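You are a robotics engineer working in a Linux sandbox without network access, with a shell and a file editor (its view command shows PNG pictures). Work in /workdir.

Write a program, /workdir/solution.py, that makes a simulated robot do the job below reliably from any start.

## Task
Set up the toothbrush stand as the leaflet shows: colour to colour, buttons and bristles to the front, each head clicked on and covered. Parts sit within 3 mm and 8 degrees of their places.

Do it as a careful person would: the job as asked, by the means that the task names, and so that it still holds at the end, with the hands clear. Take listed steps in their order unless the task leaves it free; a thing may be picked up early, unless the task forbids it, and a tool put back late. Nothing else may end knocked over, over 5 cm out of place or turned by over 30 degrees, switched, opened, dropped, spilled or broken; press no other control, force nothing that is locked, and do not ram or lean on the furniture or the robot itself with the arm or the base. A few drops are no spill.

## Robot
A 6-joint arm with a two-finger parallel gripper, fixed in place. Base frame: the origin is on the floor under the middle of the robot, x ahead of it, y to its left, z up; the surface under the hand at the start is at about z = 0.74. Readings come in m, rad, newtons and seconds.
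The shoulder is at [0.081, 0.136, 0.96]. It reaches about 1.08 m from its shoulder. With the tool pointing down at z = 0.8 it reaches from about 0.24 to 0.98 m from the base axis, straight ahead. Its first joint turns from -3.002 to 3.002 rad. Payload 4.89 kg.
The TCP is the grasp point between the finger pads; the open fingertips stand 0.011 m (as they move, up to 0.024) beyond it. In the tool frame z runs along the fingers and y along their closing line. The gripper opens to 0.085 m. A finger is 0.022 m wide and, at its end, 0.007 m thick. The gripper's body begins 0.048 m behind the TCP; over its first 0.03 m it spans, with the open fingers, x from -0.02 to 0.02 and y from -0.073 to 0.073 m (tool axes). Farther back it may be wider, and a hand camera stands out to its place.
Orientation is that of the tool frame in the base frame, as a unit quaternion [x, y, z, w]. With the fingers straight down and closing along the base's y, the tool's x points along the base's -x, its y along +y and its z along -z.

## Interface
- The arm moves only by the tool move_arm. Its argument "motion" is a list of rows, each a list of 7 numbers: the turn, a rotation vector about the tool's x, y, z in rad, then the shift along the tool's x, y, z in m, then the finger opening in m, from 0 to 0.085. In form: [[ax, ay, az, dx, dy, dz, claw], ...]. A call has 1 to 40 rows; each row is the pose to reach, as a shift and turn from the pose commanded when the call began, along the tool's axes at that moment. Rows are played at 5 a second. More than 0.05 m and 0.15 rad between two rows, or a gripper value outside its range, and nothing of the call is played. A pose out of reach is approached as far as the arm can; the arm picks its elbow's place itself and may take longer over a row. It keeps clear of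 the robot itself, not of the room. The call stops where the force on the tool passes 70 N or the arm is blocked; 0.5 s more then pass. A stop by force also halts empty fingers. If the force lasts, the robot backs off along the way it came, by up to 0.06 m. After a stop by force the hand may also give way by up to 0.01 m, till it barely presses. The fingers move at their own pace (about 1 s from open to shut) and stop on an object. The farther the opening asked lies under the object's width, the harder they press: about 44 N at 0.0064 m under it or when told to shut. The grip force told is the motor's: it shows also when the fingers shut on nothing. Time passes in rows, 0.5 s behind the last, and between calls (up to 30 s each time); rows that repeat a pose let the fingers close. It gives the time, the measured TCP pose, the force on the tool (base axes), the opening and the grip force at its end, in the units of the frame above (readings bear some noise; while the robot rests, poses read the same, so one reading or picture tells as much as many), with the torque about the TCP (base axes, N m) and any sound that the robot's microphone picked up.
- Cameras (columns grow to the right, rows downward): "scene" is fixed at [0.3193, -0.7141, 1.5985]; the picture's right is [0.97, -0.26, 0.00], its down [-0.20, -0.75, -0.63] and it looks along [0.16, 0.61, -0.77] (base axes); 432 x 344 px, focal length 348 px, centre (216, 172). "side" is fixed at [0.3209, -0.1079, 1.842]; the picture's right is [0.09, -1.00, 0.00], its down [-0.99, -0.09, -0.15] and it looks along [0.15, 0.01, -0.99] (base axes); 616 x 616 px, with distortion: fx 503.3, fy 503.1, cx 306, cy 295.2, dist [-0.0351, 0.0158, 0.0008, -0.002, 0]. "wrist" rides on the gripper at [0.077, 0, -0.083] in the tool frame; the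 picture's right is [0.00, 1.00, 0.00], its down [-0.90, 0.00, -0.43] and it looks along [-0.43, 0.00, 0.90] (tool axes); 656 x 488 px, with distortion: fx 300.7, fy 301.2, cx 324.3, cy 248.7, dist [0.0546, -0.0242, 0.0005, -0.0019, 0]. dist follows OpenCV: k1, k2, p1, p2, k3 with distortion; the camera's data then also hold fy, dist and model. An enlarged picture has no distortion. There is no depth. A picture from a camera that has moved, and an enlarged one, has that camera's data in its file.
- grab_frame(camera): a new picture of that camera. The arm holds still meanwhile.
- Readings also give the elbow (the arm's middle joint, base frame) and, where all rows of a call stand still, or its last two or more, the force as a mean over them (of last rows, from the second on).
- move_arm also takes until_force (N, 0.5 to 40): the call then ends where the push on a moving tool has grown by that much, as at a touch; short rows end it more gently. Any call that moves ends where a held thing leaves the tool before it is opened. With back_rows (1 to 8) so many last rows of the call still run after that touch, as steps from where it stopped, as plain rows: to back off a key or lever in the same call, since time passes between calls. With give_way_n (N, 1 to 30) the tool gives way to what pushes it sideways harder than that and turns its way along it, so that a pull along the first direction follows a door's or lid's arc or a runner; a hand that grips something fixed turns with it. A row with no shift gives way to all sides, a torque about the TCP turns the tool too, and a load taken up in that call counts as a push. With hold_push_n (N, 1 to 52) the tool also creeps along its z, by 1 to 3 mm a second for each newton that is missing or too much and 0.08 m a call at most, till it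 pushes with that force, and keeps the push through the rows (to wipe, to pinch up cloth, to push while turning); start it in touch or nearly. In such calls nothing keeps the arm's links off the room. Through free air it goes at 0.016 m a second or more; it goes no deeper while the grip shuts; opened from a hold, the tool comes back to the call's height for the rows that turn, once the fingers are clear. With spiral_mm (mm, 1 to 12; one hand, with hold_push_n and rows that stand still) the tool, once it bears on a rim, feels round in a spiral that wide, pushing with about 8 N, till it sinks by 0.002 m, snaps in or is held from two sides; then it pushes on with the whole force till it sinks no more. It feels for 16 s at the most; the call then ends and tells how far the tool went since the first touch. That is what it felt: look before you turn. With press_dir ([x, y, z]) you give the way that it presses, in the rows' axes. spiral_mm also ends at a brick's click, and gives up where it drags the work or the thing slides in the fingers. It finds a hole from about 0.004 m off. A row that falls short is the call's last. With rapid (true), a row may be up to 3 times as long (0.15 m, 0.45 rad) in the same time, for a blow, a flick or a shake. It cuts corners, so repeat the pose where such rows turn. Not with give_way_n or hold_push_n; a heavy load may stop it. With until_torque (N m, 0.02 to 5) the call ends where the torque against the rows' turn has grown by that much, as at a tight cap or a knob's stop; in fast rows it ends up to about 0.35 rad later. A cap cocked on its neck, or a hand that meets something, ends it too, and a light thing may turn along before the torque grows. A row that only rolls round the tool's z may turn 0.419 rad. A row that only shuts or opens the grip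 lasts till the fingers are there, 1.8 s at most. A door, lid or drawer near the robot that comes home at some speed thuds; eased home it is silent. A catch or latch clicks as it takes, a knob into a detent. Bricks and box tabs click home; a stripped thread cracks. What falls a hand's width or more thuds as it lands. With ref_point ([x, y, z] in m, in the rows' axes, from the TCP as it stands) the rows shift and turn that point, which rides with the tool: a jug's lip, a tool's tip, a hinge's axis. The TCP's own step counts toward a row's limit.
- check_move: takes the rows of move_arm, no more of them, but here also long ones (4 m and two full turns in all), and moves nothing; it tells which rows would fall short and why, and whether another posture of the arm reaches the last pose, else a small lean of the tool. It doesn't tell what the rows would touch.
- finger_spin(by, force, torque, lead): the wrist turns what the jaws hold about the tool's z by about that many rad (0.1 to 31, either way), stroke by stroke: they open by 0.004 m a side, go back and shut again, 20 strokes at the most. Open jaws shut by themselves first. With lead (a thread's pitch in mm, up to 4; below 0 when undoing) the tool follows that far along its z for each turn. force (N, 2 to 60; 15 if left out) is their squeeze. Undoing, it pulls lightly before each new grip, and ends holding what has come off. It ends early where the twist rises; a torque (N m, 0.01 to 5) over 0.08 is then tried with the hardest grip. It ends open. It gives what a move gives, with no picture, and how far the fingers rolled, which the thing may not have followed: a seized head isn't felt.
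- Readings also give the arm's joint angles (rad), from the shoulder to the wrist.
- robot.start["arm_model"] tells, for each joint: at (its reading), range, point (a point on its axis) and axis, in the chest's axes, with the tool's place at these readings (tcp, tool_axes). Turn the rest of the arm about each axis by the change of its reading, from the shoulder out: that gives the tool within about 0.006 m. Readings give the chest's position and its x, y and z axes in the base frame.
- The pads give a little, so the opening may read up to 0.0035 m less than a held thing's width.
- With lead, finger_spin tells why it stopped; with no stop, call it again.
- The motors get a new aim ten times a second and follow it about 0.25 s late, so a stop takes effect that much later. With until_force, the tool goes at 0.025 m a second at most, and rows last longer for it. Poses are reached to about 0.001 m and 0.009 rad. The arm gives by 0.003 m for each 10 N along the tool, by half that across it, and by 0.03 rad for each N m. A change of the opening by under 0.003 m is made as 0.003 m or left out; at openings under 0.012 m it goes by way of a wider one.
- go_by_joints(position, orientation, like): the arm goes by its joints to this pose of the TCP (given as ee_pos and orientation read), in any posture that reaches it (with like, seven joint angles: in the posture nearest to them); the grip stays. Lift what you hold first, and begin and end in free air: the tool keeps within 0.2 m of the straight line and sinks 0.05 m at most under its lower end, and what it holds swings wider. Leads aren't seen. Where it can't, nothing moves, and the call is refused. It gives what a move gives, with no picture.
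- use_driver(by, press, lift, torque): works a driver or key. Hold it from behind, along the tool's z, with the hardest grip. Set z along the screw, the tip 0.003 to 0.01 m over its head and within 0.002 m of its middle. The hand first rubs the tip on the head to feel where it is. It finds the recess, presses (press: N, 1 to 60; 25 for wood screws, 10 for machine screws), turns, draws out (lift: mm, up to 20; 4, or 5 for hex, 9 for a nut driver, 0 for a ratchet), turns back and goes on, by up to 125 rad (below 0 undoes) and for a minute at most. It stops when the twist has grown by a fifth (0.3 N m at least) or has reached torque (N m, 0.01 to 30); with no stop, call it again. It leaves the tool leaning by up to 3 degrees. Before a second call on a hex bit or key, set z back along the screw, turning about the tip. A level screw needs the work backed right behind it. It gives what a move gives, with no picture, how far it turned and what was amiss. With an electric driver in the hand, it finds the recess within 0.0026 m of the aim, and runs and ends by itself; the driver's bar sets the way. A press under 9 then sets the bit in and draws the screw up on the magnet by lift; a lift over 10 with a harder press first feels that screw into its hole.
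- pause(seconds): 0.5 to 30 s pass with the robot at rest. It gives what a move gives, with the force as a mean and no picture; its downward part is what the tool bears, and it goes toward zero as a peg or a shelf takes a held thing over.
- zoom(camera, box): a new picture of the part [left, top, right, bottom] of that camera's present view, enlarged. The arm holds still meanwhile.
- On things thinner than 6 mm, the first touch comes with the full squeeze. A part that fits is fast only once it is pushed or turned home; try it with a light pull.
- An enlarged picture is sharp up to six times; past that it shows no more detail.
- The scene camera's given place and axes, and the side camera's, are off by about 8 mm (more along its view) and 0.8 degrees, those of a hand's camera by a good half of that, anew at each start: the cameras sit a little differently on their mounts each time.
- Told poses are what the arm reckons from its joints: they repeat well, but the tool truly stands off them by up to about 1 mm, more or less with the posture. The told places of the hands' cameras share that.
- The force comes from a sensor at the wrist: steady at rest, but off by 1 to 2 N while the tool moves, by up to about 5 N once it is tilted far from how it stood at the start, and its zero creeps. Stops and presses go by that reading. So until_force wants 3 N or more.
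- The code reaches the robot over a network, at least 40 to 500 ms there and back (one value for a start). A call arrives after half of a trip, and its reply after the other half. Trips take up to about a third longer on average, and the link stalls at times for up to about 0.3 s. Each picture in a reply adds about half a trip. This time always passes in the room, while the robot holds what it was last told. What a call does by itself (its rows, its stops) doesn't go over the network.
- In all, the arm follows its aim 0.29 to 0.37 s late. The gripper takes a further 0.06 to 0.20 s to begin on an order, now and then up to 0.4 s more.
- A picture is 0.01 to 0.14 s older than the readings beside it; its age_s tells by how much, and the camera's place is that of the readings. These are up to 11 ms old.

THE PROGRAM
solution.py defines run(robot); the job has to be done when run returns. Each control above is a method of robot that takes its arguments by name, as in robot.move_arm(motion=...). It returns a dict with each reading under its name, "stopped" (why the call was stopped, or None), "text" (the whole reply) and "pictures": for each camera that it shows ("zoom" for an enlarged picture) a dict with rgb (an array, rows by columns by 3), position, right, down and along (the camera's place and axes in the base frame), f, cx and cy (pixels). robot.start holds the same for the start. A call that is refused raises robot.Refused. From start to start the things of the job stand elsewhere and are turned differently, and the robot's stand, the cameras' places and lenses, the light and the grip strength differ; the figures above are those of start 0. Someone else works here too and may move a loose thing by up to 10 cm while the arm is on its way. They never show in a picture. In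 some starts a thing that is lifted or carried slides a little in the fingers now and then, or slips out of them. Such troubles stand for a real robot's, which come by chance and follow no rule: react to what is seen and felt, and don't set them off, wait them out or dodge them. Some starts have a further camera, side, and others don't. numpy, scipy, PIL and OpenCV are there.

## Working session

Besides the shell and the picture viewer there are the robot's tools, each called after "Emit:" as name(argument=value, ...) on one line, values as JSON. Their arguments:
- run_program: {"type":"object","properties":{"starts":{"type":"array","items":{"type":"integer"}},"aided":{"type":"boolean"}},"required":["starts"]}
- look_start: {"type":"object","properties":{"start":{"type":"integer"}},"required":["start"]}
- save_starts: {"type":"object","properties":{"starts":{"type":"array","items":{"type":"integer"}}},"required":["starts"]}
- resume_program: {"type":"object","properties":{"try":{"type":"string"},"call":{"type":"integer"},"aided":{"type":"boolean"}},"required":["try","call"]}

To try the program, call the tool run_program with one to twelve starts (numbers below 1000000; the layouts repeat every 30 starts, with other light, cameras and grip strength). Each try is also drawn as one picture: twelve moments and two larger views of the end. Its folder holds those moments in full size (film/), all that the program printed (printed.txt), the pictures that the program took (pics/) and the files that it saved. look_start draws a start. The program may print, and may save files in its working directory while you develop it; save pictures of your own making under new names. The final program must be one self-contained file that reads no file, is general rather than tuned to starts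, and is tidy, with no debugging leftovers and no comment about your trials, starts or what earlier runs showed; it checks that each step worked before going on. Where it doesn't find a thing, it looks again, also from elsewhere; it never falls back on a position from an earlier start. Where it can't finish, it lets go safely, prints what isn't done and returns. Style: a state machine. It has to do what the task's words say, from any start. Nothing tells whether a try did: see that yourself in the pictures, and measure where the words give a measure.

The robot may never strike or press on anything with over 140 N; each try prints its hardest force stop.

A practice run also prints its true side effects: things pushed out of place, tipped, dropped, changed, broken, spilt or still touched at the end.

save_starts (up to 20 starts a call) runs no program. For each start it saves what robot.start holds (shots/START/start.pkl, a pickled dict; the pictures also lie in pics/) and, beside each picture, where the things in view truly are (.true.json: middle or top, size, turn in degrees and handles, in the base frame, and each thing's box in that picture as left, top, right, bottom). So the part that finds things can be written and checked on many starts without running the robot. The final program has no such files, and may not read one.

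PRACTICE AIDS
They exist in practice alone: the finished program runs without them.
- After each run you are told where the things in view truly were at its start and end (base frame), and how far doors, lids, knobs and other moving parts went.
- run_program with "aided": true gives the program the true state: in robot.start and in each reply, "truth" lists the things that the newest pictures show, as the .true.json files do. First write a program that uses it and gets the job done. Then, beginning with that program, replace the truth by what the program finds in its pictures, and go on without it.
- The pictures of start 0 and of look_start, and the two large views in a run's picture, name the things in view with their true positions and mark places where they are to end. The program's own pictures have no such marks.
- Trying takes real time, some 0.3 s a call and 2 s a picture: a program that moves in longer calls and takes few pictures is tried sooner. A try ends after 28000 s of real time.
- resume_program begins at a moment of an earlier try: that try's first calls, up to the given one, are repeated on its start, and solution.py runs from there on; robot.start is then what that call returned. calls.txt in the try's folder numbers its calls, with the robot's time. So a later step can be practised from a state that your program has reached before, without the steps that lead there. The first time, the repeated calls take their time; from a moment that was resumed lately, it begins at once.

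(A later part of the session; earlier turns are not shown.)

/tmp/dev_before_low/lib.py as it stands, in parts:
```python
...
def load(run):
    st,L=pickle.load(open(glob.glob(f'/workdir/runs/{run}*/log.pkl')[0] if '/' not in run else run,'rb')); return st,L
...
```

```bash
cd /workdir && cat dev/p1*.py
```

```text
"""Sets up the toothbrush stand: cups, floss pot and tube, handles, heads, covers.

The wrist camera finds the parts by colour and shape, is calibrated on the stand, and
measures each part on the table, in the fingers and in its place. Job is the state machine.
Lengths are in metres and angles in radians. A part's frame has its origin in the middle of
its foot, z along its axis and its front (button, bristles) towards -y; so has the stand's.
"""
from dataclasses import dataclass, field
from enum import Enum, auto
from functools import cached_property, lru_cache
from itertools import product

import cv2
import numpy as np
from scipy.ndimage import map_coordinates, maximum_filter, minimum_filter, uniform_filter1d
from scipy.optimize import least_squares
from scipy.sparse import coo_matrix
from scipy.sparse.csgraph import dijkstra
from scipy.spatial import cKDTree
from scipy.spatial.transform import Rotation

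UP, FRONT = np.array([0.0, 0.0, 1.0]), np.array([0.0, -1.0, 0.0])
rad = np.radians


# ------------------------------------------------------------------ poses

def wrap(angle, period=2 * np.pi):
    return (angle + period / 2) % period - period / 2


def rotation(vector):
    return Rotation.from_rotvec(vector).as_matrix()


def turn_of(matrix):
    return Rotation.from_matrix(matrix).as_rotvec()


def about_z(angle):
    c, s = np.cos(angle), np.sin(angle)
    return np.array([[c, -s, 0], [s, c, 0], [0, 0, 1.0]])


def heading(vector):
    return float(np.arctan2(vector[1], vector[0]))


def unit(vector):
    return vector / (np.linalg.norm(vector, axis=-1, keepdims=True) + 1e-12)


def apart(a, b):
    """The level distance between points."""
    return np.linalg.norm(np.asarray(a)[..., :2] - np.asarray(b)[..., :2], axis=-1)


class Pose:
    """A frame: place t and axes R. pose(points) maps out of it, pose @ other chains frames."""

    def __init__(self, t, R=None):
        self.t = np.array(t, float)
        self.R = np.eye(3) if R is None else np.array(R, float)

    def __call__(self, points):
        return np.asarray(points) @ self.R.T + self.t

    def __matmul__(self, other):
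        return Pose(self(other.t), self.R @ other.R)

    def inverse(self):
        return Pose(-self.t @ self.R, self.R.T)

    def shifted(self, offset):
        return Pose(self.t + offset, self.R)

    def at_height(self, z):
        return Pose([self.t[0], self.t[1], z], self.R)

    def spun(self, angle):
        """Turned about its own z."""
        return Pose(self.t, self.R @ about_z(angle))

    def swung(self, angle, pivot):
        """Turned about the plumb line through pivot."""
        return Pose(pivot + about_z(angle) @ (self.t - pivot), about_z(angle) @ self.R)

    def towards(self, other, share):
        return Pose(self.t + share * (other.t - self.t), self.R @ rotation(share * turn_of(self.R.T @ other.R)))

    @property
    def yaw(self):
        return heading(self.R[:, 0])

    @property
    def lean(self):
        return float(np.arccos(np.clip(self.R[2, 2], -1, 1)))


def upright(x, y, z, yaw=0.0):
    return Pose([x, y, z], about_z(yaw))


# ------------------------------------------------------------------ the things

COLOURS = ("red", "yellow", "green", "blue")
LABELS = COLOURS + ("teal", "purple", "orange", "white", "wood")
WHITE, WOOD = LABELS.index("white"), LABELS.index("wood")

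TABLE_Z = 0.74
STAND_HALF = np.array([0.125, 0.065])
STAND_TOP, STAND_FLOOR = 0.028, 0.008
RING_X = dict(zip(COLOURS, (-0.084, -0.028, 0.028, 0.084)))
RING_Y, RING_RADIUS, RING_INNER, BACK_Y = -0.037, 0.022, 0.0165, 0.030
RACK_TOP, PEG_TOP = 0.010, 0.032
HANDLE_TOP, SHAFT_TOP, HEAD_TOP = 0.135, 0.157, 0.072
COVER_SEAT = 0.0415
COVER_BACK = 0.0012  # a head's top edge lies behind its axis, and a cover hangs level only over that edge
LEAFLET_WIDTH, LEAFLET_LENGTH, LEAFLET_SLOPE = 0.42, 0.297, rad(60)


def ring(z, rx, ry=None, count=48):
    a = np.linspace(0, 2 * np.pi, count, endpoint=False)
    return np.c_[rx * np.cos(a), (rx if ry is None else ry) * np.sin(a), np.full(count, z)]


class Shape:
    """A part as a stack of sections (z, half width, half depth, colour up to the next one).

    skin: coloured points on the surface; hulls: convex pieces as (points, z range whose outline
    is a true edge); circles: further edges (z, radius, seen all round from above 1, below -1, never 0);
    details: small hulls that only give edges, with the side they show from, if they sit on one.
    """

    def __init__(self, sections, hulls, circles=(), spacing=0.006, details=()):
        self.sections = np.array([s[:3] for s in sections])
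        self.height, self.radius = self.sections[-1, 0], self.sections[:, 1].max()
        self.points = np.vstack([ring(*s, 16) for s in self.sections] + [hull for hull, _, _ in details])
        self.length = self.points[:, 2].max()
        self.hulls = [(np.vstack([ring(*s) for s in self.sections[a:b + 1]]), span) for a, b, span in hulls]
        self.circles, self.details = circles, details
        points, normals, labels = [], [], []
        for low, high in zip(sections, sections[1:]):
            if low[3] is None:
                continue
            levels = max(1, round((high[0] - low[0]) / spacing))
            for k in (np.arange(levels) + 0.5) / levels:
                z, rx, ry = np.array(low[:3]) * (1 - k) + np.array(high[:3]) * k
                points.append(ring(z, rx, ry, 16))
                normals.append(unit(ring(0, ry, rx, 16)))
                labels += [LABELS.index(low[3])] * 16
        z, rx, ry, colour = sections[-1]
        if colour:
            for k, count in ((0.3, 8), (0.75, 16)):
                points.append(ring(z, rx * k, ry * k, count))
                normals.append(np.tile(UP, (count, 1)))
                labels += [LABELS.index(colour)] * count
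        self.skin, self.normals, self.labels = np.vstack(points), np.vstack(normals), np.array(labels)
        self.colour = next((l for l in labels if l != WHITE), WHITE)
        self.middle = np.array([0, 0, self.height / 2])
        on_side = min(rad(np.arange(80, 100, 0.5)), key=lambda lean: self.resting(0, 0, 0, lean)(0.8 * self.middle)[2])
        self.leans = (0.0, on_side, np.pi) if self.height < 4 * self.radius else (0.0, on_side)

    def resting(self, x, y, support, lean=0.0, yaw=0.0):
        """The pose with its middle over x, y in which it rests on a top of that height."""
        return self.set_on(about_z(yaw) @ rotation([lean, 0, 0]), x, y, support)

    def set_on(self, axes, x, y, support):
        middle = axes @ self.middle
        return Pose([x - middle[0], y - middle[1], support - (self.points @ axes[2]).min()], axes)


def round_shape(profile, *rest):
    return Shape([(z, r, r, c) for z, r, c in profile], *rest)


def box(x, y, z):
    return np.array(list(product(x, y, z)), float)


def handle_shape(c):
    shaft = np.vstack([ring(HANDLE_TOP, .0024), ring(SHAFT_TOP - .0008, .0024)])
    return round_shape([(0, .0134, None), (.001, .014, c), (.045, .014, c), (.060, .014, c), (.096, .014, c),
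                        (.1245, .0127, c), (HANDLE_TOP, .009, c)], [(0, 2, (0, .044)), (2, 6, (.061, 1))],
                       [(HANDLE_TOP, .009, 1), (0, .0134, -1)], 0.009, [(shaft, (.138, 1), None)])


def head_shape(c):
    neck = np.vstack([ring(.023, .0056), ring(.034, .0037)])
    plate = box((-.0053, .0053), (.0018, .0062), (.049, .071))
    return Shape([(0, .0075, .0075, c), (.006, .0075, .0075, c), (.013, .0071, .0071, c), (.023, .0056, .0056, "white"),
                  (.034, .0037, .0037, "white"), (.050, .0032, .0032, None), (.0501, .0052, .0066, "white"),
                  (HEAD_TOP, .0052, .0066, None)], [(0, 3, (0, .0225))], [(.023, .0056, 0), (0, .0075, -1)], 0.005,
                 [(neck, (.025, .033), None), (plate, (.054, 1), FRONT)])


CUP = round_shape([(0, .0234, None), (.001, .0239, "teal"), (.022, .024, "teal"), (.078, .0279, "teal")],
                  [(0, 2, (0, .021)), (2, 3, (.023, 1))], [(.078, .0279, 1), (.078, .0259, 1), (0, .0234, -1)], 0.011)
FLOSS = round_shape([(0, .0174, None), (.001, .0178, "white"), (.0216, .018, "orange"), (.033, .018, None),
                     (.037, .018, "orange"), (.046, .018, None), (.048, .016, "orange")], [(0, 6, (0, 1))],
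                    [(.0216, .018, 0), (.048, .016, 1), (0, .0174, -1)])
TUBE = Shape([(0, .0158, .0158, "green"), (.020, .0158, .0158, None), (.026, .0158, .0158, "white"),
              (.060, .018, .0131, "white"), (.075, .01925, .01, "white"), (.090, .0205, .0069, "white"),
              (.105, .02175, .0037, "white"), (.120, .023, .0006, None)],
             [(0, 1, (0, .019)), (2, 3, (.027, .059)), (3, 4, (.0605, .0745)), (4, 5, (.0755, .0895)),
              (5, 6, (.0905, .1045)), (6, 7, (.1055, 1))], [(.0255, .0158, 0)], 0.006)
COVER = round_shape([(0, .0124, "purple"), (.0308, .0124, None), (.0328, .0104, "purple")], [(0, 2, (0, 1))],
                    [(.0308, .0124, 0), (.0328, .0104, 1), (0, .0124, -1), (0, .0108, -1)])
BUCKET = round_shape([(0, .05, "green"), (.12, .068, "green")], [(0, 1, (0, 1))], (), 0.02)


@dataclass(eq=False)
class Part:
    """One of the things to fit, and what is known of it. doubtful: it may rest otherwise than it seemed."""
    kind: str
    shape: Shape
    colour: str = ""
    pose: Pose = None
    yaw_known: bool = False
    doubtful: bool = False
    slot: "Slot" = None

    @property
    def name(self):
        return f"{self.colour} {self.kind}".strip()

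    @property
    def period(self):
        """The turn about its axis after which it looks the same; 0 for a round part."""
        return {"handle": 2 * np.pi, "head": 2 * np.pi, "tube": np.pi}.get(self.kind, 0)

    @property
    def fallen(self):
        return self.pose.lean > rad(30)

    @property
    def middle(self):
        return self.pose(self.shape.middle)

    @property
    def support(self):
        """The height of what it rests on."""
        return self.pose(self.shape.points)[:, 2].min()


@dataclass(eq=False)
class Slot:
    """A place of the leaflet: offset is the part's foot from that of the stand, or of the base's part.

    seated: the part was felt to go home.
    """
    name: str
    kind: str
    colour: str
    offset: tuple
    base: "Slot" = None
    part: Part = None
    tries: int = 0
    seated: bool = False
    done: bool = False

    @property
    def depth(self):
        """How far the part sinks from where it first can touch."""
        return {"head": SHAFT_TOP - HANDLE_TOP, "cover": HEAD_TOP - COVER_SEAT}.get(self.kind, STAND_TOP - STAND_FLOOR)

    def rests_on(self, other):
        return self.base is not None and (self.base is other or self.base.rests_on(other))


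def make_parts():
    parts = [Part("handle", handle_shape(c), c) for c in COLOURS]
    parts += [Part("cup", CUP), Part("cup", CUP), Part("tube", TUBE), Part("floss", FLOSS)]
    return parts + [Part("cover", COVER) for _ in COLOURS] + [Part("head", head_shape(c), c) for c in COLOURS]


def make_slots():
    """The places in the leaflet's order."""
    back = [Slot(name, name.split()[-1], "", (x, BACK_Y, STAND_FLOOR))
            for name, x in (("left cup", -0.088), ("right cup", 0.088), ("floss", 0.025), ("tube", -0.025))]
    handles = [Slot(f"{c} handle", "handle", c, (RING_X[c], RING_Y, STAND_FLOOR)) for c in COLOURS]
    heads = [Slot(f"{s.colour} head", "head", s.colour, (0, 0, HANDLE_TOP), s) for s in handles]
    covers = [Slot(f"cover on the {s.name}", "cover", "", (0, COVER_BACK, COVER_SEAT), s) for s in heads]
    return back + handles + heads + covers


# ------------------------------------------------------------------ the hand's shape

def fingertip(opening):
    """How far the fingertips stand beyond the TCP."""
    return 0.024 - 0.0572 + np.sqrt(0.0572 ** 2 - (opening / 2 - 0.006) ** 2)


def finger_blocks(opening):
    """Fingers, links and palm as convex blocks between rectangles (x0, x1, y0, y1, z), tool frame."""
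    h, e = opening / 2, fingertip(opening)
    blocks = [[(-.02, .02, -.03, .03, -.048), (-.025, .025, -.04, .04, -.08)]]
    for s in (-1, 1):
        blocks.append([(-.011, .011, s * h, s * (h + .008), e), (-.011, .011, s * h, s * (h + .014), e - .012)])
        blocks.append([(-.011, .011, s * h, s * (h + .014), e - .012), (-.011, .011, s * h, s * (h + .015), e - .038)])
        blocks.append([(-.015, .015, s * h, s * (h + .031), e - .038), (-.02, .02, s * .008, s * max(.063, h + .031), -.056)])
        blocks.append([(-.02, .02, s * .008, s * max(.063, h + .031), -.056), (-.02, .02, s * .008, s * .07, -.08)])
    return blocks


def block_points(block, spacing):
    low, high = np.array(block)
    counts = [2 + int(abs(d) / spacing) for d in (high[1] - high[0], high[3] - high[2], high[4] - low[4])]
    u, v, w = (g.ravel() for g in np.meshgrid(*[np.linspace(0, 1, n) for n in counts]))
    r = low + np.outer(w, high - low)
    return np.c_[r[:, 0] + u * (r[:, 1] - r[:, 0]), r[:, 2] + v * (r[:, 3] - r[:, 2]), r[:, 4]]


@lru_cache
def hand_points(opening):
    """Points that fill the fingers, the body, the camera and the box behind it."""
    rear = [[(.056, .106, -.022, .022, -.071), (.03, .106, -.022, .022, -.12)],
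            [(-.06, -.02, -.022, .022, -.076), (-.06, -.02, -.022, .022, -.12)]]
    points = [block_points(b, 0.011) for b in finger_blocks(opening) + rear]
    return np.vstack(points + [ring(z, 0.04, count=20) for z in np.arange(-0.09, -0.21, -0.02)])
```

```bash
cd /workdir && cat dev/p4*.py; grep -n "def fit_held" -A45 dev/p2_vision.py
```

```text
# ------------------------------------------------------------------ what stands where

LEAST_MATCH = {"handle": 0.42, "cup": 0.3, "tube": 0.3, "floss": 0.2, "cover": 0.25, "head": 0.3}
PLAY, FARTHEST = 0.1, 1.06


class World:
    """The stand, the leaflet, the parts and their places, as last seen.

    mistaken: (name, pose) where a close look didn't show the part; rack: where heads were taken from;
    bare: free spots of the table; rim: its edges; upset: something has been dropped.
    """

    def __init__(self):
        self.parts, self.slots = make_parts(), make_slots()
        self.stand = self.leaflet = self.rim = None
        self.others, self.mistaken, self.rack, self.bare = [], [], [], np.zeros((0, 2))
        self.upset = False

    @property
    def table(self):
        return TABLE_Z if self.stand is None else self.stand.t[2]

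    @property
    def placed(self):
        return [p for p in self.parts if p.slot]

    def known(self, without=()):
        return [p for p in self.parts if p.pose is not None and p not in without]

    def place_of(self, slot, under=None):
        """Where the slot's part belongs: on the stand or the part under it, as measured or in that pose."""
        x, y, z = slot.offset
        if slot.base is None:
            return (under or self.stand) @ Pose(slot.offset)
        return Pose((under or slot.base.part.pose)(z * UP) + self.stand.R @ [x, y, 0], self.stand.R)

    def move_stand(self, pose):
        for part in self.placed:
            part.pose = pose @ self.stand.inverse() @ part.pose
        self.stand = pose

    def put(self, part, slot, pose):
        part.pose, part.slot, slot.part = pose, slot, part

    def take(self, part):
        """The part is no longer in a place, nor is what was on it."""
        slot = part.slot
        for other in self.placed:
            if slot and (other is part or other.slot.rests_on(slot)):
                other.slot.part, other.slot.seated, other.slot.done, other.slot = None, False, False, None

    def lose(self, part):
        self.take(part)
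        part.pose, self.upset = None, True

    def on_stand(self, point, margin=0.0):
        return (abs(self.stand.inverse()(point)[:2]) < STAND_HALF + margin).all()

    def inland(self, points):
        """How far the points lie inside the table's edges."""
        front, right, left = self.rim
        return np.min([points[:, 0] - front, points[:, 1] - right, left - points[:, 1]], 0)

    def obstacles(self, without=()):
        rows = [(0.6, 0, 0, 2, 2, 0, self.table, 0)]
        for part in self.known(without) + self.others:
            rows += blocks_of(part, PLAY)
        rows += [(x, y, 0, 0, 0, 0.008, self.table + PEG_TOP, 0) for x, y, _ in self.rack]
        if self.stand is not None:
            rows.append((*self.stand.t[:2], self.stand.yaw, *STAND_HALF, 0, self.table + STAND_TOP, PLAY))
        if self.leaflet is not None:
            for k in range(12):
                low, high = (leaflet_points([0], [v])[0] for v in (k / 12, (k + 1) / 12))
                middle = self.leaflet([0, low[1] + 0.1, 0])
                rows.append((*middle[:2], self.leaflet.yaw, LEAFLET_WIDTH / 2, 0.1, 0.006, self.table + high[2], 0))
        return Obstacles(rows)

    # ---- checking what is known

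    def mask(self, view, part, solids=()):
        """Where the part isn't hidden by the hand, those solids, or parts that stand before or on it."""
        limit = apart(part.middle, view.camera.t) - 0.01
        before = [p for p in self.known([part]) if apart(p.middle, view.camera.t) < limit
                  or p.slot and part.slot and p.slot.rests_on(part.slot)]
        return view.hidden_by([s for p in before for s in solids_of(p)] + list(solids))

    def stand_mask(self, view, without=(), solids=()):
        return view.hidden_by([s for p in self.known(without) for s in solids_of(p)] + list(solids))

    def missing(self, view, parts):
        """Those of the parts that the view should show and doesn't."""
        gone = []
        for part in parts:
            shape, mask = part.shape, self.mask(view, part)
            free, weight = view.lookup(view.project(part.pose(shape.skin)), mask), facing(shape, part.pose, view)
            if (free * weight).mean() > max(0.7 * weight.mean(), 0.07):
                score = match(shape, part.pose, [view], grid(0.006, 0.003), [mask], strict=False).max()
                dbg('   there?', part.name, score)
                if score < 0.1:
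                    gone.append(part)
        return gone

    def vanished(self, view):
        """The parts that the view shows to be gone. Each is told only once."""
        gone = self.missing(view, [p for p in self.known() if not self.mistakes(p, p.pose)])
        self.mistaken += [(p.name, p.pose) for p in gone]
        return gone

    def settle_doubts(self, views):
        """A part that couldn't be made out in its place counts as there if it was felt to go home and the survey shows it."""
        for part in [p for p in self.placed if p.doubtful]:
            if part.slot and part.slot.seated and sum(len(self.missing(view, [part])) for view in views) < 2:
                part.doubtful, part.slot.done = False, True
            else:
                self.lose(part)

    def mistakes(self, part, pose):
        """How often such a part was looked for in vain in that pose."""
        middle = part.shape.middle
        return sum(name == part.name and apart(pose(middle), at(middle)) < 0.015 and abs(at.lean - pose.lean) < 0.5
                   for name, at in self.mistaken)

    def stand_stays(self, views):
        """Whether the survey shows the stand where it was."""
        near = [v for v in views if v.lookup(v.project(self.stand.t))[-1] > 0]
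        fit = fit_edges(stand_edges, self.stand, near, [.004, .004, 0, 0, 0, .02], [self.stand_mask(v) for v in near], (.004, .002))
        corners = box(*zip(-STAND_HALF, STAND_HALF), [0])
        dbg('   stand stays?', fit.share, fit.count, apart(fit.pose(corners), self.stand(corners)).max())
        return fit.good and apart(fit.pose(corners), self.stand(corners)).max() < 0.002

    def is_bare(self, view, point, solids):
        """Whether no part's colour shows on the table round that point. Red is left out: wood in shadow looks so."""
        uv = view.project(grid(0.03, 0.004) + [*point[:2], self.table])
        seen = view.lookup(uv)[view.lookup(uv, view.hidden_by(solids)) > 0]
        dbg('   bare?', len(seen), seen.mean(0).round(2) if len(seen) else '')
        return len(seen) < 20 or seen[:, 1:LABELS.index("orange")].sum(1).mean() < 0.08

    # ---- close views

    def supports(self, part):
        """The heights of what a loose part may stand on."""
        on_table = part.support < self.table + RACK_TOP + 0.002
        return [self.table, self.table + RACK_TOP] if part.kind == "head" and on_table else [part.support]

    def locate(self, part, view, reach, solids=()):
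        """Fits a standing part, loose or in its place, to a close view."""
        shape, pose, mask = part.shape, part.pose, self.mask(view, part, solids)
        sunk = part.slot is not None and part.slot.base is None
        model = part_edges(shape, part.yaw_known, (part.slot.depth + 0.001 if sunk else 0, 1))
        if part.kind == "tube" and not part.yaw_known:
            pose = best_pose(model, shape, [pose.spun(a) for a in rad(np.arange(0, 180, 6))], view, grid(reach, 0.001), mask)
            reach = 0.002
        hangs, pivot, fits = part.kind == "cover" and part.slot is not None, pose(shape.height * UP), []
        freedom = [.002, .002, 0, 0.1 * hangs, 0.1 * hangs, 0.1 * (part.kind == "tube")]
        for level in [pose] if part.slot else [pose.at_height(z) for z in self.supports(part)]:
            poses = [nudged(level, np.r_[0, 0, 0, rad(a), 0, 0], pivot, self.stand.R) for a in (range(-9, 10, 3) if hangs else [0])]
            fits.append(fit_edges(model, best_pose(model, shape, poses, view, grid(reach, 0.0007), mask), [view], freedom, [mask], pivot=pivot))
        fit = max(fits, key=lambda f: f.share)
        fit.colour, fit.mask = float(match(shape, fit.pose, [view], masks=[mask], strict=False)[0]), mask
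        dbg('   locate', part.name, 'moved', (fit.pose.t - part.pose.t)[:2] * 1000, 'at', fit.pose.t[:2], 'yaw %.1f' % np.degrees(fit.pose.yaw), 'share', fit.share, fit.count, 'colour', fit.colour)
        return fit

    def height_over_seat(self, head, view):
        """How far a head on its shaft stands over its seat; 0 if the view doesn't show it there."""
        seat, model, mask = self.place_of(head.slot), part_edges(head.shape, True), self.mask(view, head)
        shifts = (grid(0.001, 0.0005)[:, None] + np.outer(np.arange(0, 0.024, 0.0005), UP)).reshape(-1, 3)
        pose = best_pose(model, head.shape, [seat], view, shifts, mask)
        fit = fit_edges(model, pose, [view], [.0005, .0005, .0005, 0, 0, 0], [mask])
        dbg('   over seat', (pose.t[2] - seat.t[2]) * 1000, 'share', fit.share, fit.count)
        return pose.t[2] - seat.t[2] if fit.good else 0.0

    def examine(self, part, views):
        """The best fit to close views among all ways in which the part can rest there."""
        shape, (x, y, _) = part.shape, part.middle
        masks, model, fits = [self.mask(v, part) for v in views], part_edges(shape), []
        for lean, support in product(shape.leans, self.supports(part)):
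            lying = 0 < lean < np.pi
            quarters = rad(np.arange(0, 360, 10)).reshape(4, -1) if lying or part.kind == "tube" else [[0]]
            for yaws in quarters:
                poses = [shape.resting(x, y, support, lean, yaw) for yaw in yaws]
                pose, _ = slide_to_match(shape, roughly_match(shape, poses, views, masks)[0], views, 0.012 if lying else 0.02, masks)
                middle = pose(shape.middle)
                turns = np.arange(-0.12, 0.121, 0.002 / shape.length) if len(yaws) > 1 else [0]
                shifts = grid(0.004, 0.0008)
                if lying:
                    shifts = (grid(0.018, 0.001, [pose.R[:, 2] * [1, 1, 0]])[:, None] + grid(0.004, 0.0008, [pose.R[:, 0]])).reshape(-1, 3)
                pose = best_pose(model, shape, [pose.swung(a, middle) for a in turns], views[0], shifts, masks[0])
                fit = fit_edges(model, pose, views, [.002, .002, .0005, .02 * lying, 0, .05 * (len(yaws) > 1)], masks,
                                (.002, .001, .0006), middle, about_z(pose.yaw))
                fit.colour = float(match(shape, fit.pose, views, masks=masks)[0])
                dbg('   examine', part.name, 'lean %.0f yaw %.0f' % (np.degrees(fit.pose.lean), np.degrees(fit.pose.yaw)), fit.pose(shape.middle), 'share', fit.share, fit.count, 'colour', fit.colour)
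                fits.append(fit)
        return max(fits, key=lambda f: f.merit)

    # ---- reading a survey

    def read(self, views):
        """Finds all loose parts anew, the large ones first, so that they explain their colours away."""
        plan = Plan(views, self.table)
        self.leaflet = find_leaflet(plan) or self.leaflet
        self.others, self.bare, self.rim = self.find_buckets(plan), plan.bare(), plan.rim(self.stand.t)
        settled = self.placed + self.others
        drawn = [self.stand(ring(STAND_TOP, RING_RADIUS + 0.002, count=12) + [x, RING_Y, 0]) for x in RING_X.values()]
        if self.leaflet is not None:
            drawn.append(self.leaflet(leaflet_points([-0.97, 0.97], [0.05, 1])))
        masks = [v.hidden_by(drawn + [s for p in settled for s in solids_of(p)]) for v in views]
        loose = [p for p in self.parts if p.slot is None]
        for name in dict.fromkeys(p.name for p in loose):
            alike = [p for p in loose if p.name == name]
            sure = [p.pose for p in alike if p.pose is not None and not p.doubtful and not p.fallen]

            def stayed(pose):
                return pose.lean < 0.1 and any(apart(pose.t, old.t) < 0.008 for old in sure)

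            guesses = self.guesses(alike[0], plan, masks, settled, [0.0])
            if sum(stayed(pose) or not self.upset for _, pose in guesses) < len(alike):
                guesses += self.guesses(alike[0], plan, masks, settled, alike[0].shape.leans[1:])
            guesses.sort(key=lambda g: -g[0] - 0.2 * (self.upset and stayed(g[1])))
            for part in alike:
                guesses = [(score, pose) for score, pose in guesses if self.is_free(part, pose, settled)]
                part.pose, part.yaw_known = guesses[0][1] if guesses else None, False
                dbg('   read', part.name, *[(round(s, 2), p(part.shape.middle).round(3).tolist(), round(np.degrees(p.lean))) for s, p in guesses[:2]])
                if part.pose is not None:
                    part.doubtful = part.fallen or self.upset and not stayed(part.pose)
                    settled.append(part)
                    for view, mask in zip(views, masks):
                        for solid in solids_of(part):
                            view.paint(mask, solid, 0)

    def find_buckets(self, plan):
        masks = [v.free for v in plan.views]
        fits = [slide_to_match(BUCKET, upright(*xy, self.table), plan.views, 0.03)
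                for xy in plan.spots(BUCKET, upright(0, 0, self.table))[:2]]
        return [Part("bucket", BUCKET, pose=pose) for pose, score in fits
                if score > 0.35 and on_wood(pose.t, BUCKET.radius, plan.views, masks) > 0.2]

    def is_free(self, part, pose, settled):
        """Whether the part can be there: in reach, and not inside another thing."""
        shape = part.shape
        axis, room = pose(np.outer(np.linspace(0.2, 0.8, 7), shape.height * UP)), shape.sections[0, 1] * 0.5
        middle = pose(shape.middle)
        if apart(middle, [0, 0]) > FARTHEST:
            return False
        if self.on_stand(middle, room) and axis[:, 2].min() < self.table + STAND_TOP:
            return False
        if self.leaflet is not None:
            x, y, _ = self.leaflet.inverse()(middle)
            if abs(x) < LEAFLET_WIDTH / 2 and y > 0:
                return False
        for other in settled:
            spine = other.pose(np.outer(np.linspace(0.1, 0.9, 9), other.shape.height * UP))
            if apart(axis[:, None], spine).min() < other.shape.sections[0, 1] + room:
                return False
        return True

    def guesses(self, part, plan, masks, settled, leans):
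        """Likely poses of such a part with those leans, as (score, pose)."""
        shape, views, found = part.shape, plan.views, []
        supports = [0.0] + [RACK_TOP] * (part.kind == "head") + [STAND_TOP] * self.upset
        coloured = shape.skin[shape.labels == shape.colour, 2].mean() * UP
        for lean, support in product(leans, supports):
            turns = rad(np.arange(0, 360, 15) if 0 < lean < np.pi else np.arange(0, 180, 20) if part.kind == "tube" else [0])
            model, tried = shape.resting(0, 0, self.table + support, lean), 0
            for xy in plan.spots(shape, model):
                spot = np.r_[xy, self.table]
                pose = model.shifted((spot - model(coloured)) * [1, 1, 0])
                if self.on_stand(spot, 0.02 if support == STAND_TOP else -0.02) != (support == STAND_TOP):
                    continue
                poses = [p for p in (pose.swung(a, spot) for a in turns) if self.is_free(part, p, settled)]
                if not poses or support < STAND_TOP and on_wood(spot, shape.radius, views, masks) < 0.25:
                    continue
                tried += 1
                if tried > (20 if lean == 0 else 8):
                    break
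                pose, score = roughly_match(shape, poses, views, masks)
                if score < 0.08:
                    continue
                pose, score = slide_to_match(shape, pose, views, 0.012, masks)
                if score > LEAST_MATCH[part.kind]:
                    found.append((score - self.doubt(part, pose, views, masks), pose))
        return found

    def doubt(self, part, pose, views, masks):
        """What counts against a guess: few views of it, and close looks there that showed nothing."""
        seen = sum(v.lookup(v.project(pose(part.shape.skin)), mask).mean() for v, mask in zip(views, masks))
        return 0.25 * max(2 - seen, 0) + 0.35 * self.mistakes(part, pose)
434:def fit_held(part, pose, give, view):
435-    """Fits the part in the fingers, which was at pose and may since have slid down or swung between the pads."""
436-    tool, mask = view.tool, view.free
437-    across, axis = tool.R[:, 1], pose.R[:, 2]
438-    axes = np.c_[unit(np.cross(across, axis)), across, axis]
439-    model = flattened(part_edges(part.shape, part.yaw_known), across @ pose.R, give)
440-    slides = np.outer(np.arange(-0.030, 0.0121, 0.001), axis)
441-    slides = (slides[:, None] + grid(0.0006, 0.0006, axes.T[:2])).reshape(-1, 3)
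442-    swings = [nudged(pose, np.r_[0, 0, 0, 0, a, 0], tool.t, axes) for a in np.arange(-0.2, 0.2, 0.0012 / part.shape.length)]
443-    starts = [pose] + [best_pose(model, part.shape, poses, view, slides, mask) for poses in ([pose], swings)]
444-    fits = [fit_edges(model, start, [view], [.0006, .0004, .0015, .006, .012, 0], [mask], (.0015, .001, .0006), tool.t, axes)
445-            for start in starts]
446-    dbg('   held', part.name, *['| foot %s turn %s share %.2f %d' % (((f.pose.t - pose.t) @ axes * 1000).round(1), np.degrees(turn_of(f.pose.R @ pose.R.T) @ axes).round(1)[:2], f.share, f.count) for f in fits])
447-    return fits[np.argmax([f.share for f in fits] - np.array([0, 0.02, 0.08]))]
448-
449-
450-def calibrate(rig, stand, views, masks):
451-    """Fits the camera's mount and the stand's pose to views of the stand from several sides.
452-
453-    Returns the stand's pose and the mean misfit in metres; None if too few views show it.
454-    """
455-    found = []
456-    for view, mask in zip(views, masks):
457-        pose, _ = slide_stand(stand, [view], 0.024, [mask])
458-        fit = fit_edges(stand_edges, pose, [view], [.01, .01, .01, .02, .02, .03], [mask], (.004, .002, .001, .0006))
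459-        if fit.share > 0.55 and fit.count > 80:
460-            _, points, uv, normals, tolerance = fit.edges[0]
461-            good = abs(((view.project(fit.pose(points)) - uv) * normals).sum(1)) < 2 * tolerance
462-            found.append((view, points[good], uv[good], normals[good]))
463-    if len(found) < 4:
464-        return None
465-
466-    def misfit(x):
467-        pose, mount = upright(*x[:4]), rig.mount(x[4:])
468-        return np.concatenate([((v.project(pose(p), v.tool @ mount) - uv) * n).sum(1) / v.scale(pose.t)
469-                               for v, p, uv, n in found])
470-
471-    x = least_squares(lambda x: np.r_[misfit(x) / 0.0005, x[4:] / 0.01],
472-                      np.r_[stand.t, stand.yaw, rig.correction], loss="soft_l1", x_scale=1e-3).x
473-    rig.correction = x[4:]
474-    return upright(*x[:4]), float(abs(misfit(x)).mean())
475-
476-
477-# ------------------------------------------------------------------ finding things
478-
479-def stand_match(pose, views, shifts=((0, 0, 0),), masks=None):
```

```bash
cd /workdir && grep -n "fell short" runs/026_start64/dbg.txt | head -3; n=$(grep -n "fell short" runs/026_start64/dbg.txt | head -1 | cut -d: -f1); sed -n "$((n-16)),$((n+12))p" runs/026_start64/dbg.txt | cut -c1-220; ls runs/026_start64 | head -20; sed -n 345,365p runs/026_start64/calls.txt | cut -c1-200
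```

```text
775:[361] !! TROUBLE SURVEY the arm was stopped (it fell short)
816:[396] !! TROUBLE SURVEY the arm was stopped (it fell short)
858:[432] !! TROUBLE SURVEY the arm was stopped (it fell short)
[355]    examine cover lean 90 yaw -178 [ 0.6355 -0.3749  0.753 ] share 0.3373 112 colour 0.7382
[355]    examine cover lean 91 yaw -28 [ 0.6352 -0.3775  0.7535] share 0.8203 210 colour 0.8352
[355]    examine cover lean 180 yaw 0 [ 0.6385 -0.3724  0.7569] share 0.3299 128 colour 0.6258
[355] == INSPECT cover on the blue head t 642.4000
[355] == APPROACH cover on the blue head t 642.4000
[355]    plan 0.0160 aside az -118.2750 tilt 30.0000
[356]    play 20  [ 0.636  -0.3781  0.9991] e [-0.1  0.3  0.2] F [1.1, 0.3, -0.1] w 0.0368 g 0.1000  
[357]    play 10  [ 0.6393 -0.3688  0.9798] e [-0.3  0.4 -0. ] F [1.6, 0.3, 1.2] w 0.0368 g 0.1000  
[358]    there? cover 0.9360
[358] == GRASP cover on the blue head t 651.5000
[359]    play 14 {'until_force': 6} [ 0.64   -0.3691  0.7986] e [ 0.4  0.1 -0.4] F [1.4, 0.5, 1.4] w 0.0368 g 0.1000  
[360]    play 7 {'until_force': 5} [ 0.6423 -0.3714  0.7779] e [ 2.7 -2.2  8.4] F [0.9, 0.5, 0.7] w 0.0368 g 0.0000  
[360] !! TROUBLE GRASP the fingers met something on the way to the cover
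[360] == RECOVER cover on the blue head t 662.1000
[360] == SURVEY cover on the blue head t 662.1000
[361]    play 7  [ 0.6422 -0.3709  0.9743] e [-0.1  0.5 -8.6] F [1.4, 0.6, 0.8] w 0.0368 g 0.0000  
[361] !! TROUBLE SURVEY the arm was stopped (it fell short)
[361] == RECOVER cover on the blue head t 664.3000
[361] == SURVEY cover on the blue head t 664.3000
[362]    play 2  [ 0.6424 -0.3709  0.9825] e [0.2 0.  0.4] F [1.1, 0.7, 0.7] w 0.0368 g 0.0000  
[363]    play 19  [ 0.4543 -0.0792  1.0816] e [1.3 0.7 0.9] F [0.9, -0.6, -0.8] w 0.0848 g 0.1000  
[365]    play 9  [ 0.3079 -0.3418  1.0821] e [0.1 0.  1.4] F [1.0, 0.6, -0.6] w 0.0848 g 0.1000  
[367]    play 8  [ 0.5197 -0.4684  1.0815] e [-0.5 -0.   0.8] F [0.3, 0.1, -0.5] w 0.0848 g 0.0000  
[369]    play 7  [ 0.6579 -0.2927  1.0816] e [0.1 0.2 0.9] F [0.2, -0.2, -0.4] w 0.0848 g 0.1000  
[371]    play 8  [ 0.718  -0.0502  1.0816] e [-0.2  0.   0.9] F [0.6, -0.3, -0.3] w 0.0848 g 0.2000  
[373]    play 9  [0.6575 0.2396 1.0809] e [-0.3  0.2  0.2] F [1.1, -0.4, 0.1] w 0.0848 g 0.0000  
[375]    play 8  [0.3903 0.2434 1.0801] e [ 0.2 -0.4 -0.6] F [1.2, -0.1, -0.4] w 0.0848 g 0.0000  
[377]    play 6  [0.307  0.3936 1.0802] e [-0.8 -0.4 -0.5] F [0.6, -0.1, 0.0] w 0.0848 g 0.1000  
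[379]    play 10  [0.3727 0.0789 1.0803] e [ 1.  -0.1 -0.4] F [1.1, 0.4, 0.2] w 0.0848 g 0.0000  
calls.txt
dbg.txt
film
film.png
log.pkl
pics
printed.txt
solution.py
345 624.9 s move_arm
346 624.9 s grab_frame
347 627.6 s move_arm
348 627.7 s grab_frame
349 630.1 s move_arm
350 630.2 s grab_frame
351 638.3 s move_arm
352 638.3 s zoom
353 642.4 s move_arm
354 642.5 s zoom
355 648.8 s move_arm
356 651.5 s move_arm
357 651.6 s grab_frame
358 659.9 s move_arm
359 662.1 s move_arm
360 664.3 s move_arm
361 665.5 s move_arm
362 670.0 s move_arm
363 670.1 s grab_frame
364 672.8 s move_arm
365 672.8 s grab_frame
```

```bash
cd /workdir && cat dev/debug*.py 2>/dev/null | head -90; ls dev; cat dev/build.py
```

```text
base.py
build.py
cache.pkl
cache.py
fit_shapes.py
fit_stand.py
harness.py
lib.py
mk_btn.py
mkcache.py
old
old_job.py
ov.py
ov2.py
p1_model.py
p2_vision.py
p3_arm.py
p4_world.py
p5_plan.py
p6_job.py
pics.py
prof.py
rect.py
resid.py
t1.py
t2.py
t3.py
t_bare.py
t_btn.py
t_ex.py
t_fall.py
t_find.py
t_held.py
t_hue.py
t_hull.py
t_low.py
t_plan.py
t_read.py
t_seat.py
t_stand.py
t_stats.py
t_sup.py
t_survey.py
t_unw.py
t_van.py
truth.py
vis0.py
x1.py
x2.py
x3.py
x4.py
x4a.py
x_drop.py
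x_fly.py
import sys,glob
s=''.join(open(f).read() for f in sorted(glob.glob('/workdir/dev/p[0-9]_*.py')))
if len(sys.argv)>1:
    s+=open('/workdir/dev/harness.py').read()
    for f in sys.argv[2:]: s+='\n'+open(f).read()
else:
    import re
    s=''.join(l for l in s.splitlines(True) if not l.lstrip().startswith('dbg('))
open('/workdir/solution.py','w').write(s); compile(s,'solution.py','exec')
```

```bash
cd /workdir && cat dev/harness.py; cat dev/lib.py dev/ov.py | head -80; cd dev && cat > t_short.py <<'E'
import pickle,sys,numpy as np
np.set_printoptions(precision=3,suppress=True,linewidth=200)
L=pickle.load(open('/workdir/runs/026_start64/log.pkl','rb'))
print(type(L),len(L))
for i in range(355,364):
    r=L[i]
    if isinstance(r,(list,tuple)): print([type(x) for x in r]); r=[x for x in r if isinstance(x,dict)][-1]
    print(i,{k:v for k,v in r.items() if k not in('pictures','truth')})
E
python3 t_short.py | cut -c1-1500
```

```text
# ---- debug harness
import pickle as _pk, time as _time, traceback as _tb
_LOG=[]; _T0=_time.time(); _JOB=[None]
_vinit=View.__init__
def _vi(self,picture,position,opening,rig):
    _vinit(self,picture,position,opening,rig)
    P=dict(picture); P['rgb']=cv2.imencode('.png',P['rgb'])[1]; j=_JOB[0]
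    import sys as _s
    f=_s._getframe(2); tag=[]
    while f and len(tag)<3 and f.f_code.co_name not in('run','_run'): tag.append(f.f_code.co_name); f=f.f_back
    ps=lambda p:None if p is None else (p.t.copy(),p.R.copy())
    P.update(ee=list(position),w=opening,tag='<'.join(tag),corr=rig.correction.copy(),white=np.array(rig.white),call=j.arm.robot._n,
      part=j.part and j.world.parts.index(j.part),held=ps(j.plan.held) if j.holding else None,stand=ps(j.world.stand),leaflet=ps(j.world.leaflet),poses=[ps(p.pose) for p in j.world.parts],slots=[p.slot and j.world.slots.index(p.slot) for p in j.world.parts])
    self.index=len(_LOG); _LOG.append(P)
View.__init__=_vi
_jinit=Job.__init__
def _ji(self,robot):
    _JOB[0]=self; _jinit(self,robot)
Job.__init__=_ji
_run=run
def run(robot):
    np.set_printoptions(suppress=True,precision=4,linewidth=200)
    try: _run(robot)
    except Exception: print(_tb.format_exc()[-700:]); dbg(_tb.format_exc())
    st={k:v for k,v in robot.start.items()}
    _pk.dump((st,_LOG),open('log.pkl','wb'))
    print('pictures',len(_LOG),'real %.0f s'%(_time.time()-_T0))
_DBG=open('dbg.txt','w',buffering=1)
def dbg(*a):
    print('[%d]'%_JOB[0].arm.robot._n,*[('%.4f'%x if isinstance(x,float) else x) for x in a],file=_DBG)
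_TRUE={}
def _note(reply):
    T=reply.get('truth') if isinstance(reply,dict) else None
    if not T: return
    _JOB[0]._truth=T
    for t in T:
        if 'centre' not in t: continue
        c=np.array(t['centre']); old=_TRUE.setdefault(t['name'],[])
        if not any(np.linalg.norm(c-o)<0.0025 for o in old):
            if old and _JOB[0].arm.robot._n>36: dbg('   TRUE',t['name'],c,t.get('yaw'),{k:v for k,v in t.items() if k not in('name','centre','yaw','box','size','handles')} or '')
            old.append(c)
_pic=Arm.picture
def _picture(self,*a,**k):
    r=self.robot
    class Spy:
        def __getattr__(s,n):
            f=getattr(r,n)
            if n not in('grab_frame','zoom'): return f
            def g(**kw):
                out=f(**kw); _JOB[0]._truth=None; _note(out); return out
            return g
    self.robot=Spy()
    try: v=_pic(self,*a,**k)
    finally: self.robot=r
    _LOG[-1]['truth']=getattr(_JOB[0],'_truth',None)
    return v
Arm.picture=_picture
import sys,time,glob; sys.path[:0]=['/workdir','/workdir/dev']
exec(compile(''.join(open(f).read() for f in sorted(glob.glob('/workdir/dev/p[0-9]_*.py'))),'all','exec'))
from truth import *; from mont import mont
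np.set_printoptions(suppress=True,linewidth=200,precision=3)
def dbg(*a): print(*a)
PAL=np.array([(255,0,0),(255,255,0),(0,200,0),(0,0,255),(0,255,255),(255,0,255),(255,128,0),(255,255,255),(70,50,30)],np.float32)
def show(v): return np.clip(v.layers[...,:9]@PAL/255,0,255).astype(np.uint8)[...,::-1].copy()
def raw(P): return cv2.imdecode(P['rgb'],1)[...,::-1].copy()
def load(run):
    st,L=pickle.load(open(glob.glob(f'/workdir/runs/{run}*/log.pkl')[0] if '/' not in run else run,'rb')); return st,L
def view(P,rig,own=True):
    if own: rig.correction=P['corr'].copy(); rig.white=P['white'].copy()
    Q=dict(P); Q['rgb']=cv2.imdecode(P['rgb'],1); v=View(Q,P['ee'],P['w'],rig); v.P=P; return v
def ps(x): return None if x is None else Pose(*x)
def truth_of(p,T):
    key={'handle':p.colour+' toothbrush h','head':p.colour+' brush','cover':'cover'}.get(p.kind,p.kind)
    return np.array([t['centre'][:2]+[t['yaw']] for t in T if key in t['name']]).reshape(-1,3)
def draw(im,v,pts,col=(0,0,255),s=1):
    for u in v.project(pts): cv2.circle(im,tuple(int(x) for x in np.rint((u+.5)*s*16-8)),8,col,-1,cv2.LINE_AA,4)
from lib import *
import types
def setup(st,P):
    job=Job(types.SimpleNamespace(start=st)); w=job.world; v=view(P,job.arm.rig); w.stand=ps(P['stand']); w.leaflet=ps(P['leaflet'])
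    for p,x,s in zip(w.parts,P['poses'],P['slots']):
        p.pose=ps(x); p.yaw_known=True
        if s is not None: p.slot=w.slots[s]; p.slot.part=p
    job.part=None if P['part'] is None else w.parts[P['part']]
    return job,v
def drawfit(im,v,fit):
    for _,p,uv,n,tol in fit.edges:
        e=((v.project(fit.pose(p))-uv)*n).sum(1)/tol
        for u,k in zip(v.project(fit.pose(p)),e): cv2.circle(im,tuple(int(x) for x in np.rint(u*16)),14,(0,255,0) if abs(k)<1.5 else (0,0,255),-1,cv2.LINE_AA,4)
def overlay(st,P):
    job,v=setup(st,P); im=raw(P); p=job.part
    if p is not None and P['f']>330:
        if P['held'] is not None:
            job.plan=Grasp(GRIPS[p.kind][0],ps(P['held'])); job.arm.reply=dict(ee_pos=v.tool.t,orientation=Rotation.from_matrix(v.tool.R).as_quat()); f=job.fit_held(v)
        else:
            if 'inspect' in P['tag']: p.yaw_known=False
            f=job.world.locate(p,v,.008)
        pts,_=part_edges(p.shape)(f.pose,v); draw(im,v,f.pose(pts),(255,0,0)); drawfit(im,v,f)
    cv2.putText(im,'%d %s'%(P['call'],P['tag'][:24]),(4,18),0,.6,(0,0,0),2); return im
if __name__=='__main__':
    ims=[]
    for a in sys.argv[3:]:
        run,calls=a.split(':'); st,L=load(run); ims+=[overlay(st,min(L,key=lambda P:abs(P['call']-int(c)))) for c in calls.split(',')]
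    mont(ims,'/tmp/m.png',int(sys.argv[1]),float(sys.argv[2]))
<class 'tuple'> 2Traceback (most recent call last):
  File "/workdir/dev/t_short.py", line 6, in <module>
    r=L[i]
      ~^^^
IndexError: tuple index out of range
```

```bash
cd /workdir && cat > /tmp/probe.py <<'E'
import numpy as np
from scipy.spatial.transform import Rotation as R
def run(robot):
    s=robot.start
    print(s['text'][:900])
    Rm=R.from_quat(s['orientation']).as_matrix()
    d=Rm.T@np.array([0,0,-0.0291])
    rows=[[0,0,0,*map(float,d*k/6),0.0372] for k in (1,2,3,4,5,6,6)]
    r=robot.move_arm(motion=rows,until_force=5)
    print(r['text'][:1500]); print({k:v for k,v in r.items() if k not in('text','pictures')})
    robot.grab_frame(camera='scene')
    robot.zoom(camera='scene',box=[150,100,400,300])
    r=robot.pause(seconds=1); print(r['text'][:600])
    r=robot.move_arm(motion=[[0,0,0,0,0,0,0.0372]]*2); print(r['text'][:600])
    d=Rm.T@np.array([0,0,0.03])
    r=robot.move_arm(motion=[[0,0,0,*map(float,d),0.0372]]*2); print(r['text'][:600])
E
cp /tmp/probe.py solution.py
```

```text
(no output)
```

Emit:
resume_program(try="026_start64", call=358)

```text
start 64: the program ran to its end; ended at 666 s after 6 calls; force stops 0; side effects: none; picture: runs/027_start64/film.png
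truly, at the start (base frame, m): toothbrush stand middle [0.697, -0.12, 0.754], turned -86.0 degrees; red toothbrush handle middle [0.591, 0.153, 0.818], turned -68.0 degrees; head cover middle [0.645, -0.3, 0.756], turned 97.0 degrees; yellow toothbrush handle middle [0.746, 0.104, 0.818], turned -147.0 degrees; head cover middle [0.511, -0.329, 0.756], turned -90.0 degrees; green toothbrush handle middle [0.704, 0.171, 0.818], turned -36.0 degrees; head cover middle [0.634, -0.357, 0.756], turned -98.0 degrees; blue toothbrush handle middle [0.622, 0.062, 0.818], turned -101.0 degrees; head cover middle [0.596, -0.499, 0.756], turned -105.0 degrees; rinse cup middle [0.542, -0.152, 0.779], turned -129.0 degrees; toothpaste tube middle [0.708, 0.328, 0.8], turned 133.0 degrees; floss pot middle [0.81, -0.259, 0.764], turned 20.0 degrees; rinse cup middle [0.813, -0.427, 0.779], turned -138.0 degrees; red brush head middle [0.738, -0.427, 0.786], turned -89.0 degrees; yellow brush head middle [0.736, -0.339, 0.786], turned -89.0 degrees; green brush head middle [0.739, -0.471, 0.786], turned -89.0 degrees
truly, at the end (base frame, m): toothbrush stand middle [0.697, -0.121, 0.754], turned -86.0 degrees; red toothbrush handle middle [0.655, -0.039, 0.826], turned -85.0 degrees; head cover middle [0.656, -0.039, 0.941], turned 150.0 degrees; yellow toothbrush handle middle [0.659, -0.095, 0.826], turned -86.0 degrees; head cover middle [0.663, -0.151, 0.941], turned -41.0 degrees; green toothbrush handle middle [0.662, -0.151, 0.826], turned -86.0 degrees; head cover middle [0.66, -0.095, 0.941], turned -64.0 degrees; blue toothbrush handle middle [0.665, -0.207, 0.826], turned -87.0 degrees; head cover middle [0.636, -0.376, 0.753], turned -28.0 degrees; rinse cup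 middle [0.721, -0.031, 0.787], turned -111.0 degrees; toothpaste tube middle [0.726, -0.093, 0.808], turned 94.0 degrees; floss pot middle [0.728, -0.144, 0.772], turned -21.0 degrees; rinse cup middle [0.732, -0.206, 0.787], turned -119.0 degrees; red brush head middle [0.655, -0.039, 0.919], turned -85.0 degrees; yellow brush head middle [0.659, -0.095, 0.919], turned -85.0 degrees; green brush head middle [0.662, -0.151, 0.919], turned -85.0 degrees
joints allow a turn about the tool's z of: [1.571, -4.538]
the forearm leant on something, up to 51 N
chest position: [-0.0011, 0.0004, 0.96]
chest axes: [[1.0, 0.0, 0.0012], [0.0, 1.0, -0.0003], [-0.0012, 0.0003, 1.0]]
hardest press of base, trunk or arm so far: 51 N
{'stopped': None, 'clock': 662.1, 'ee_pos': [0.6429, -0.3714, 0.7787], 'orientation': [0.83, 0.494, -0.219, 0.141], 'force': [1.4, 0.3, 1.4], 'ft_torque': [0.03, 0.13, -0.06], 'grip_width': 0.0368, 'gripper_force': 0.0, 'joint angles': [-0.586, 0.791, 0.0, 1.573, 2.435, 2.094, 1.463], 'elbow': [0.3148, -0.161, 1.259], "joints allow a turn about the tool's z of": [1.571, -4.538], 'the forearm leant on something, up to 51 N': '', 'chest position': [-0.0011, 0.0004, 0.96], 'chest axes': [[1.0, 0.0, 0.0012], [0.0, 1.0, -0.0003], [-0.0012, 0.0003, 1.0]], 'hardest press of base, trunk or arm so far': '51 N'}
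clock: 663.8
ee_pos: [0.6427, -0.3713, 0.7785]
orientation: [0.83, 0.494, -0.219, 0.141]
force: [1.3, 0.6, 1.4]
mean force: [1.31, 0.43, 1.4]
ft_torque: [0.0, 0.11, -0.05]
grip_width: 0.0368
gripper_force: 0.1
joint angles: [-0.586, 0.791, 0.0, 1.574, 2.435, 2.093, 1.463]
elbow: [0.3148, -0.161, 1.259]
the forearm leant on something, up to 46 N
chest position: [-0.0011, 0.0004, 0.96]
chest axes: [[1.0, 0.0, 0.0012], [0.0, 1.0, -0.0003], [-0.0012, 0.0003, 1.0]]
hardest press of base, trunk or arm so far: 51 N
clock: 664.9
ee_pos: [0.6427, -0.3713, 0.7785]
orientation: [0.83, 0.494, -0.219, 0.141]
force: [1.5, 0.4, 1.3]
mean force: [1.28, 0.41, 1.36]
ft_torque: [0.02, 0.15, -0.08]
grip_width: 0.0368
gripper_force: 0.1
joint angles: [-0.586, 0.791, 0.0, 1.574, 2.435, 2.093, 1.463]
elbow: [0.3148, -0.161, 1.259]
joints allow a turn about the tool's z of: [1.571, -4.538]
the forearm leant on something, up to 46 N
chest position: [-0.0011, 0.0004, 0.96]
chest axes: [[1.0, 0.0, 0.0012], [0.0, 1.0, -0.0003], [-0.0012, 0.0003, 1.0]]
hardest press of base, trunk or arm so far: 51 N
clock: 666.1
ee_pos: [0.6397, -0.369, 0.7996]
orientation: [0.829, 0.496, -0.222, 0.134]
force: [1.2, 0.0, 0.8]
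ft_torque: [0.02, 0.13, -0.08]
grip_width: 0.0368
gripper_force: 0.1
joint angles: [-0.586, 0.749, 0.0, 1.574, 2.379, 2.093, 1.463]
elbow: [0.3051, -0.1541, 1.271]
joints allow a turn about the tool's z of: [1.571, -4.538]
the forearm leant on something, up to 45 N
chest position: [0.0001, 0.0001, 0.9601]
chest axes: [[1.0, 0.0, 0.0], [0.0, 1.0, 0.0], [0.0, 0.0, 1.0]]
hardest press of base, trunk or arm so far: 51 N
```

```bash
cd /workdir && ls runs/027_start64/pics runs/027_start64/film; grep -l "leant" runs/*/printed.txt runs/*/calls.txt 2>/dev/null | head
```

```text
runs/027_start64/film:
00_0s.png
01_35s.png
02_75s.png
03_108s.png
04_138s.png
05_175s.png
06_225s.png
07_287s.png
08_358s.png
09_467s.png
10_580s.png
11_666s.png

runs/027_start64/pics:
405_scene.json
405_scene.png
406_zoom.json
406_zoom.png
runs/027_start64/printed.txt
```

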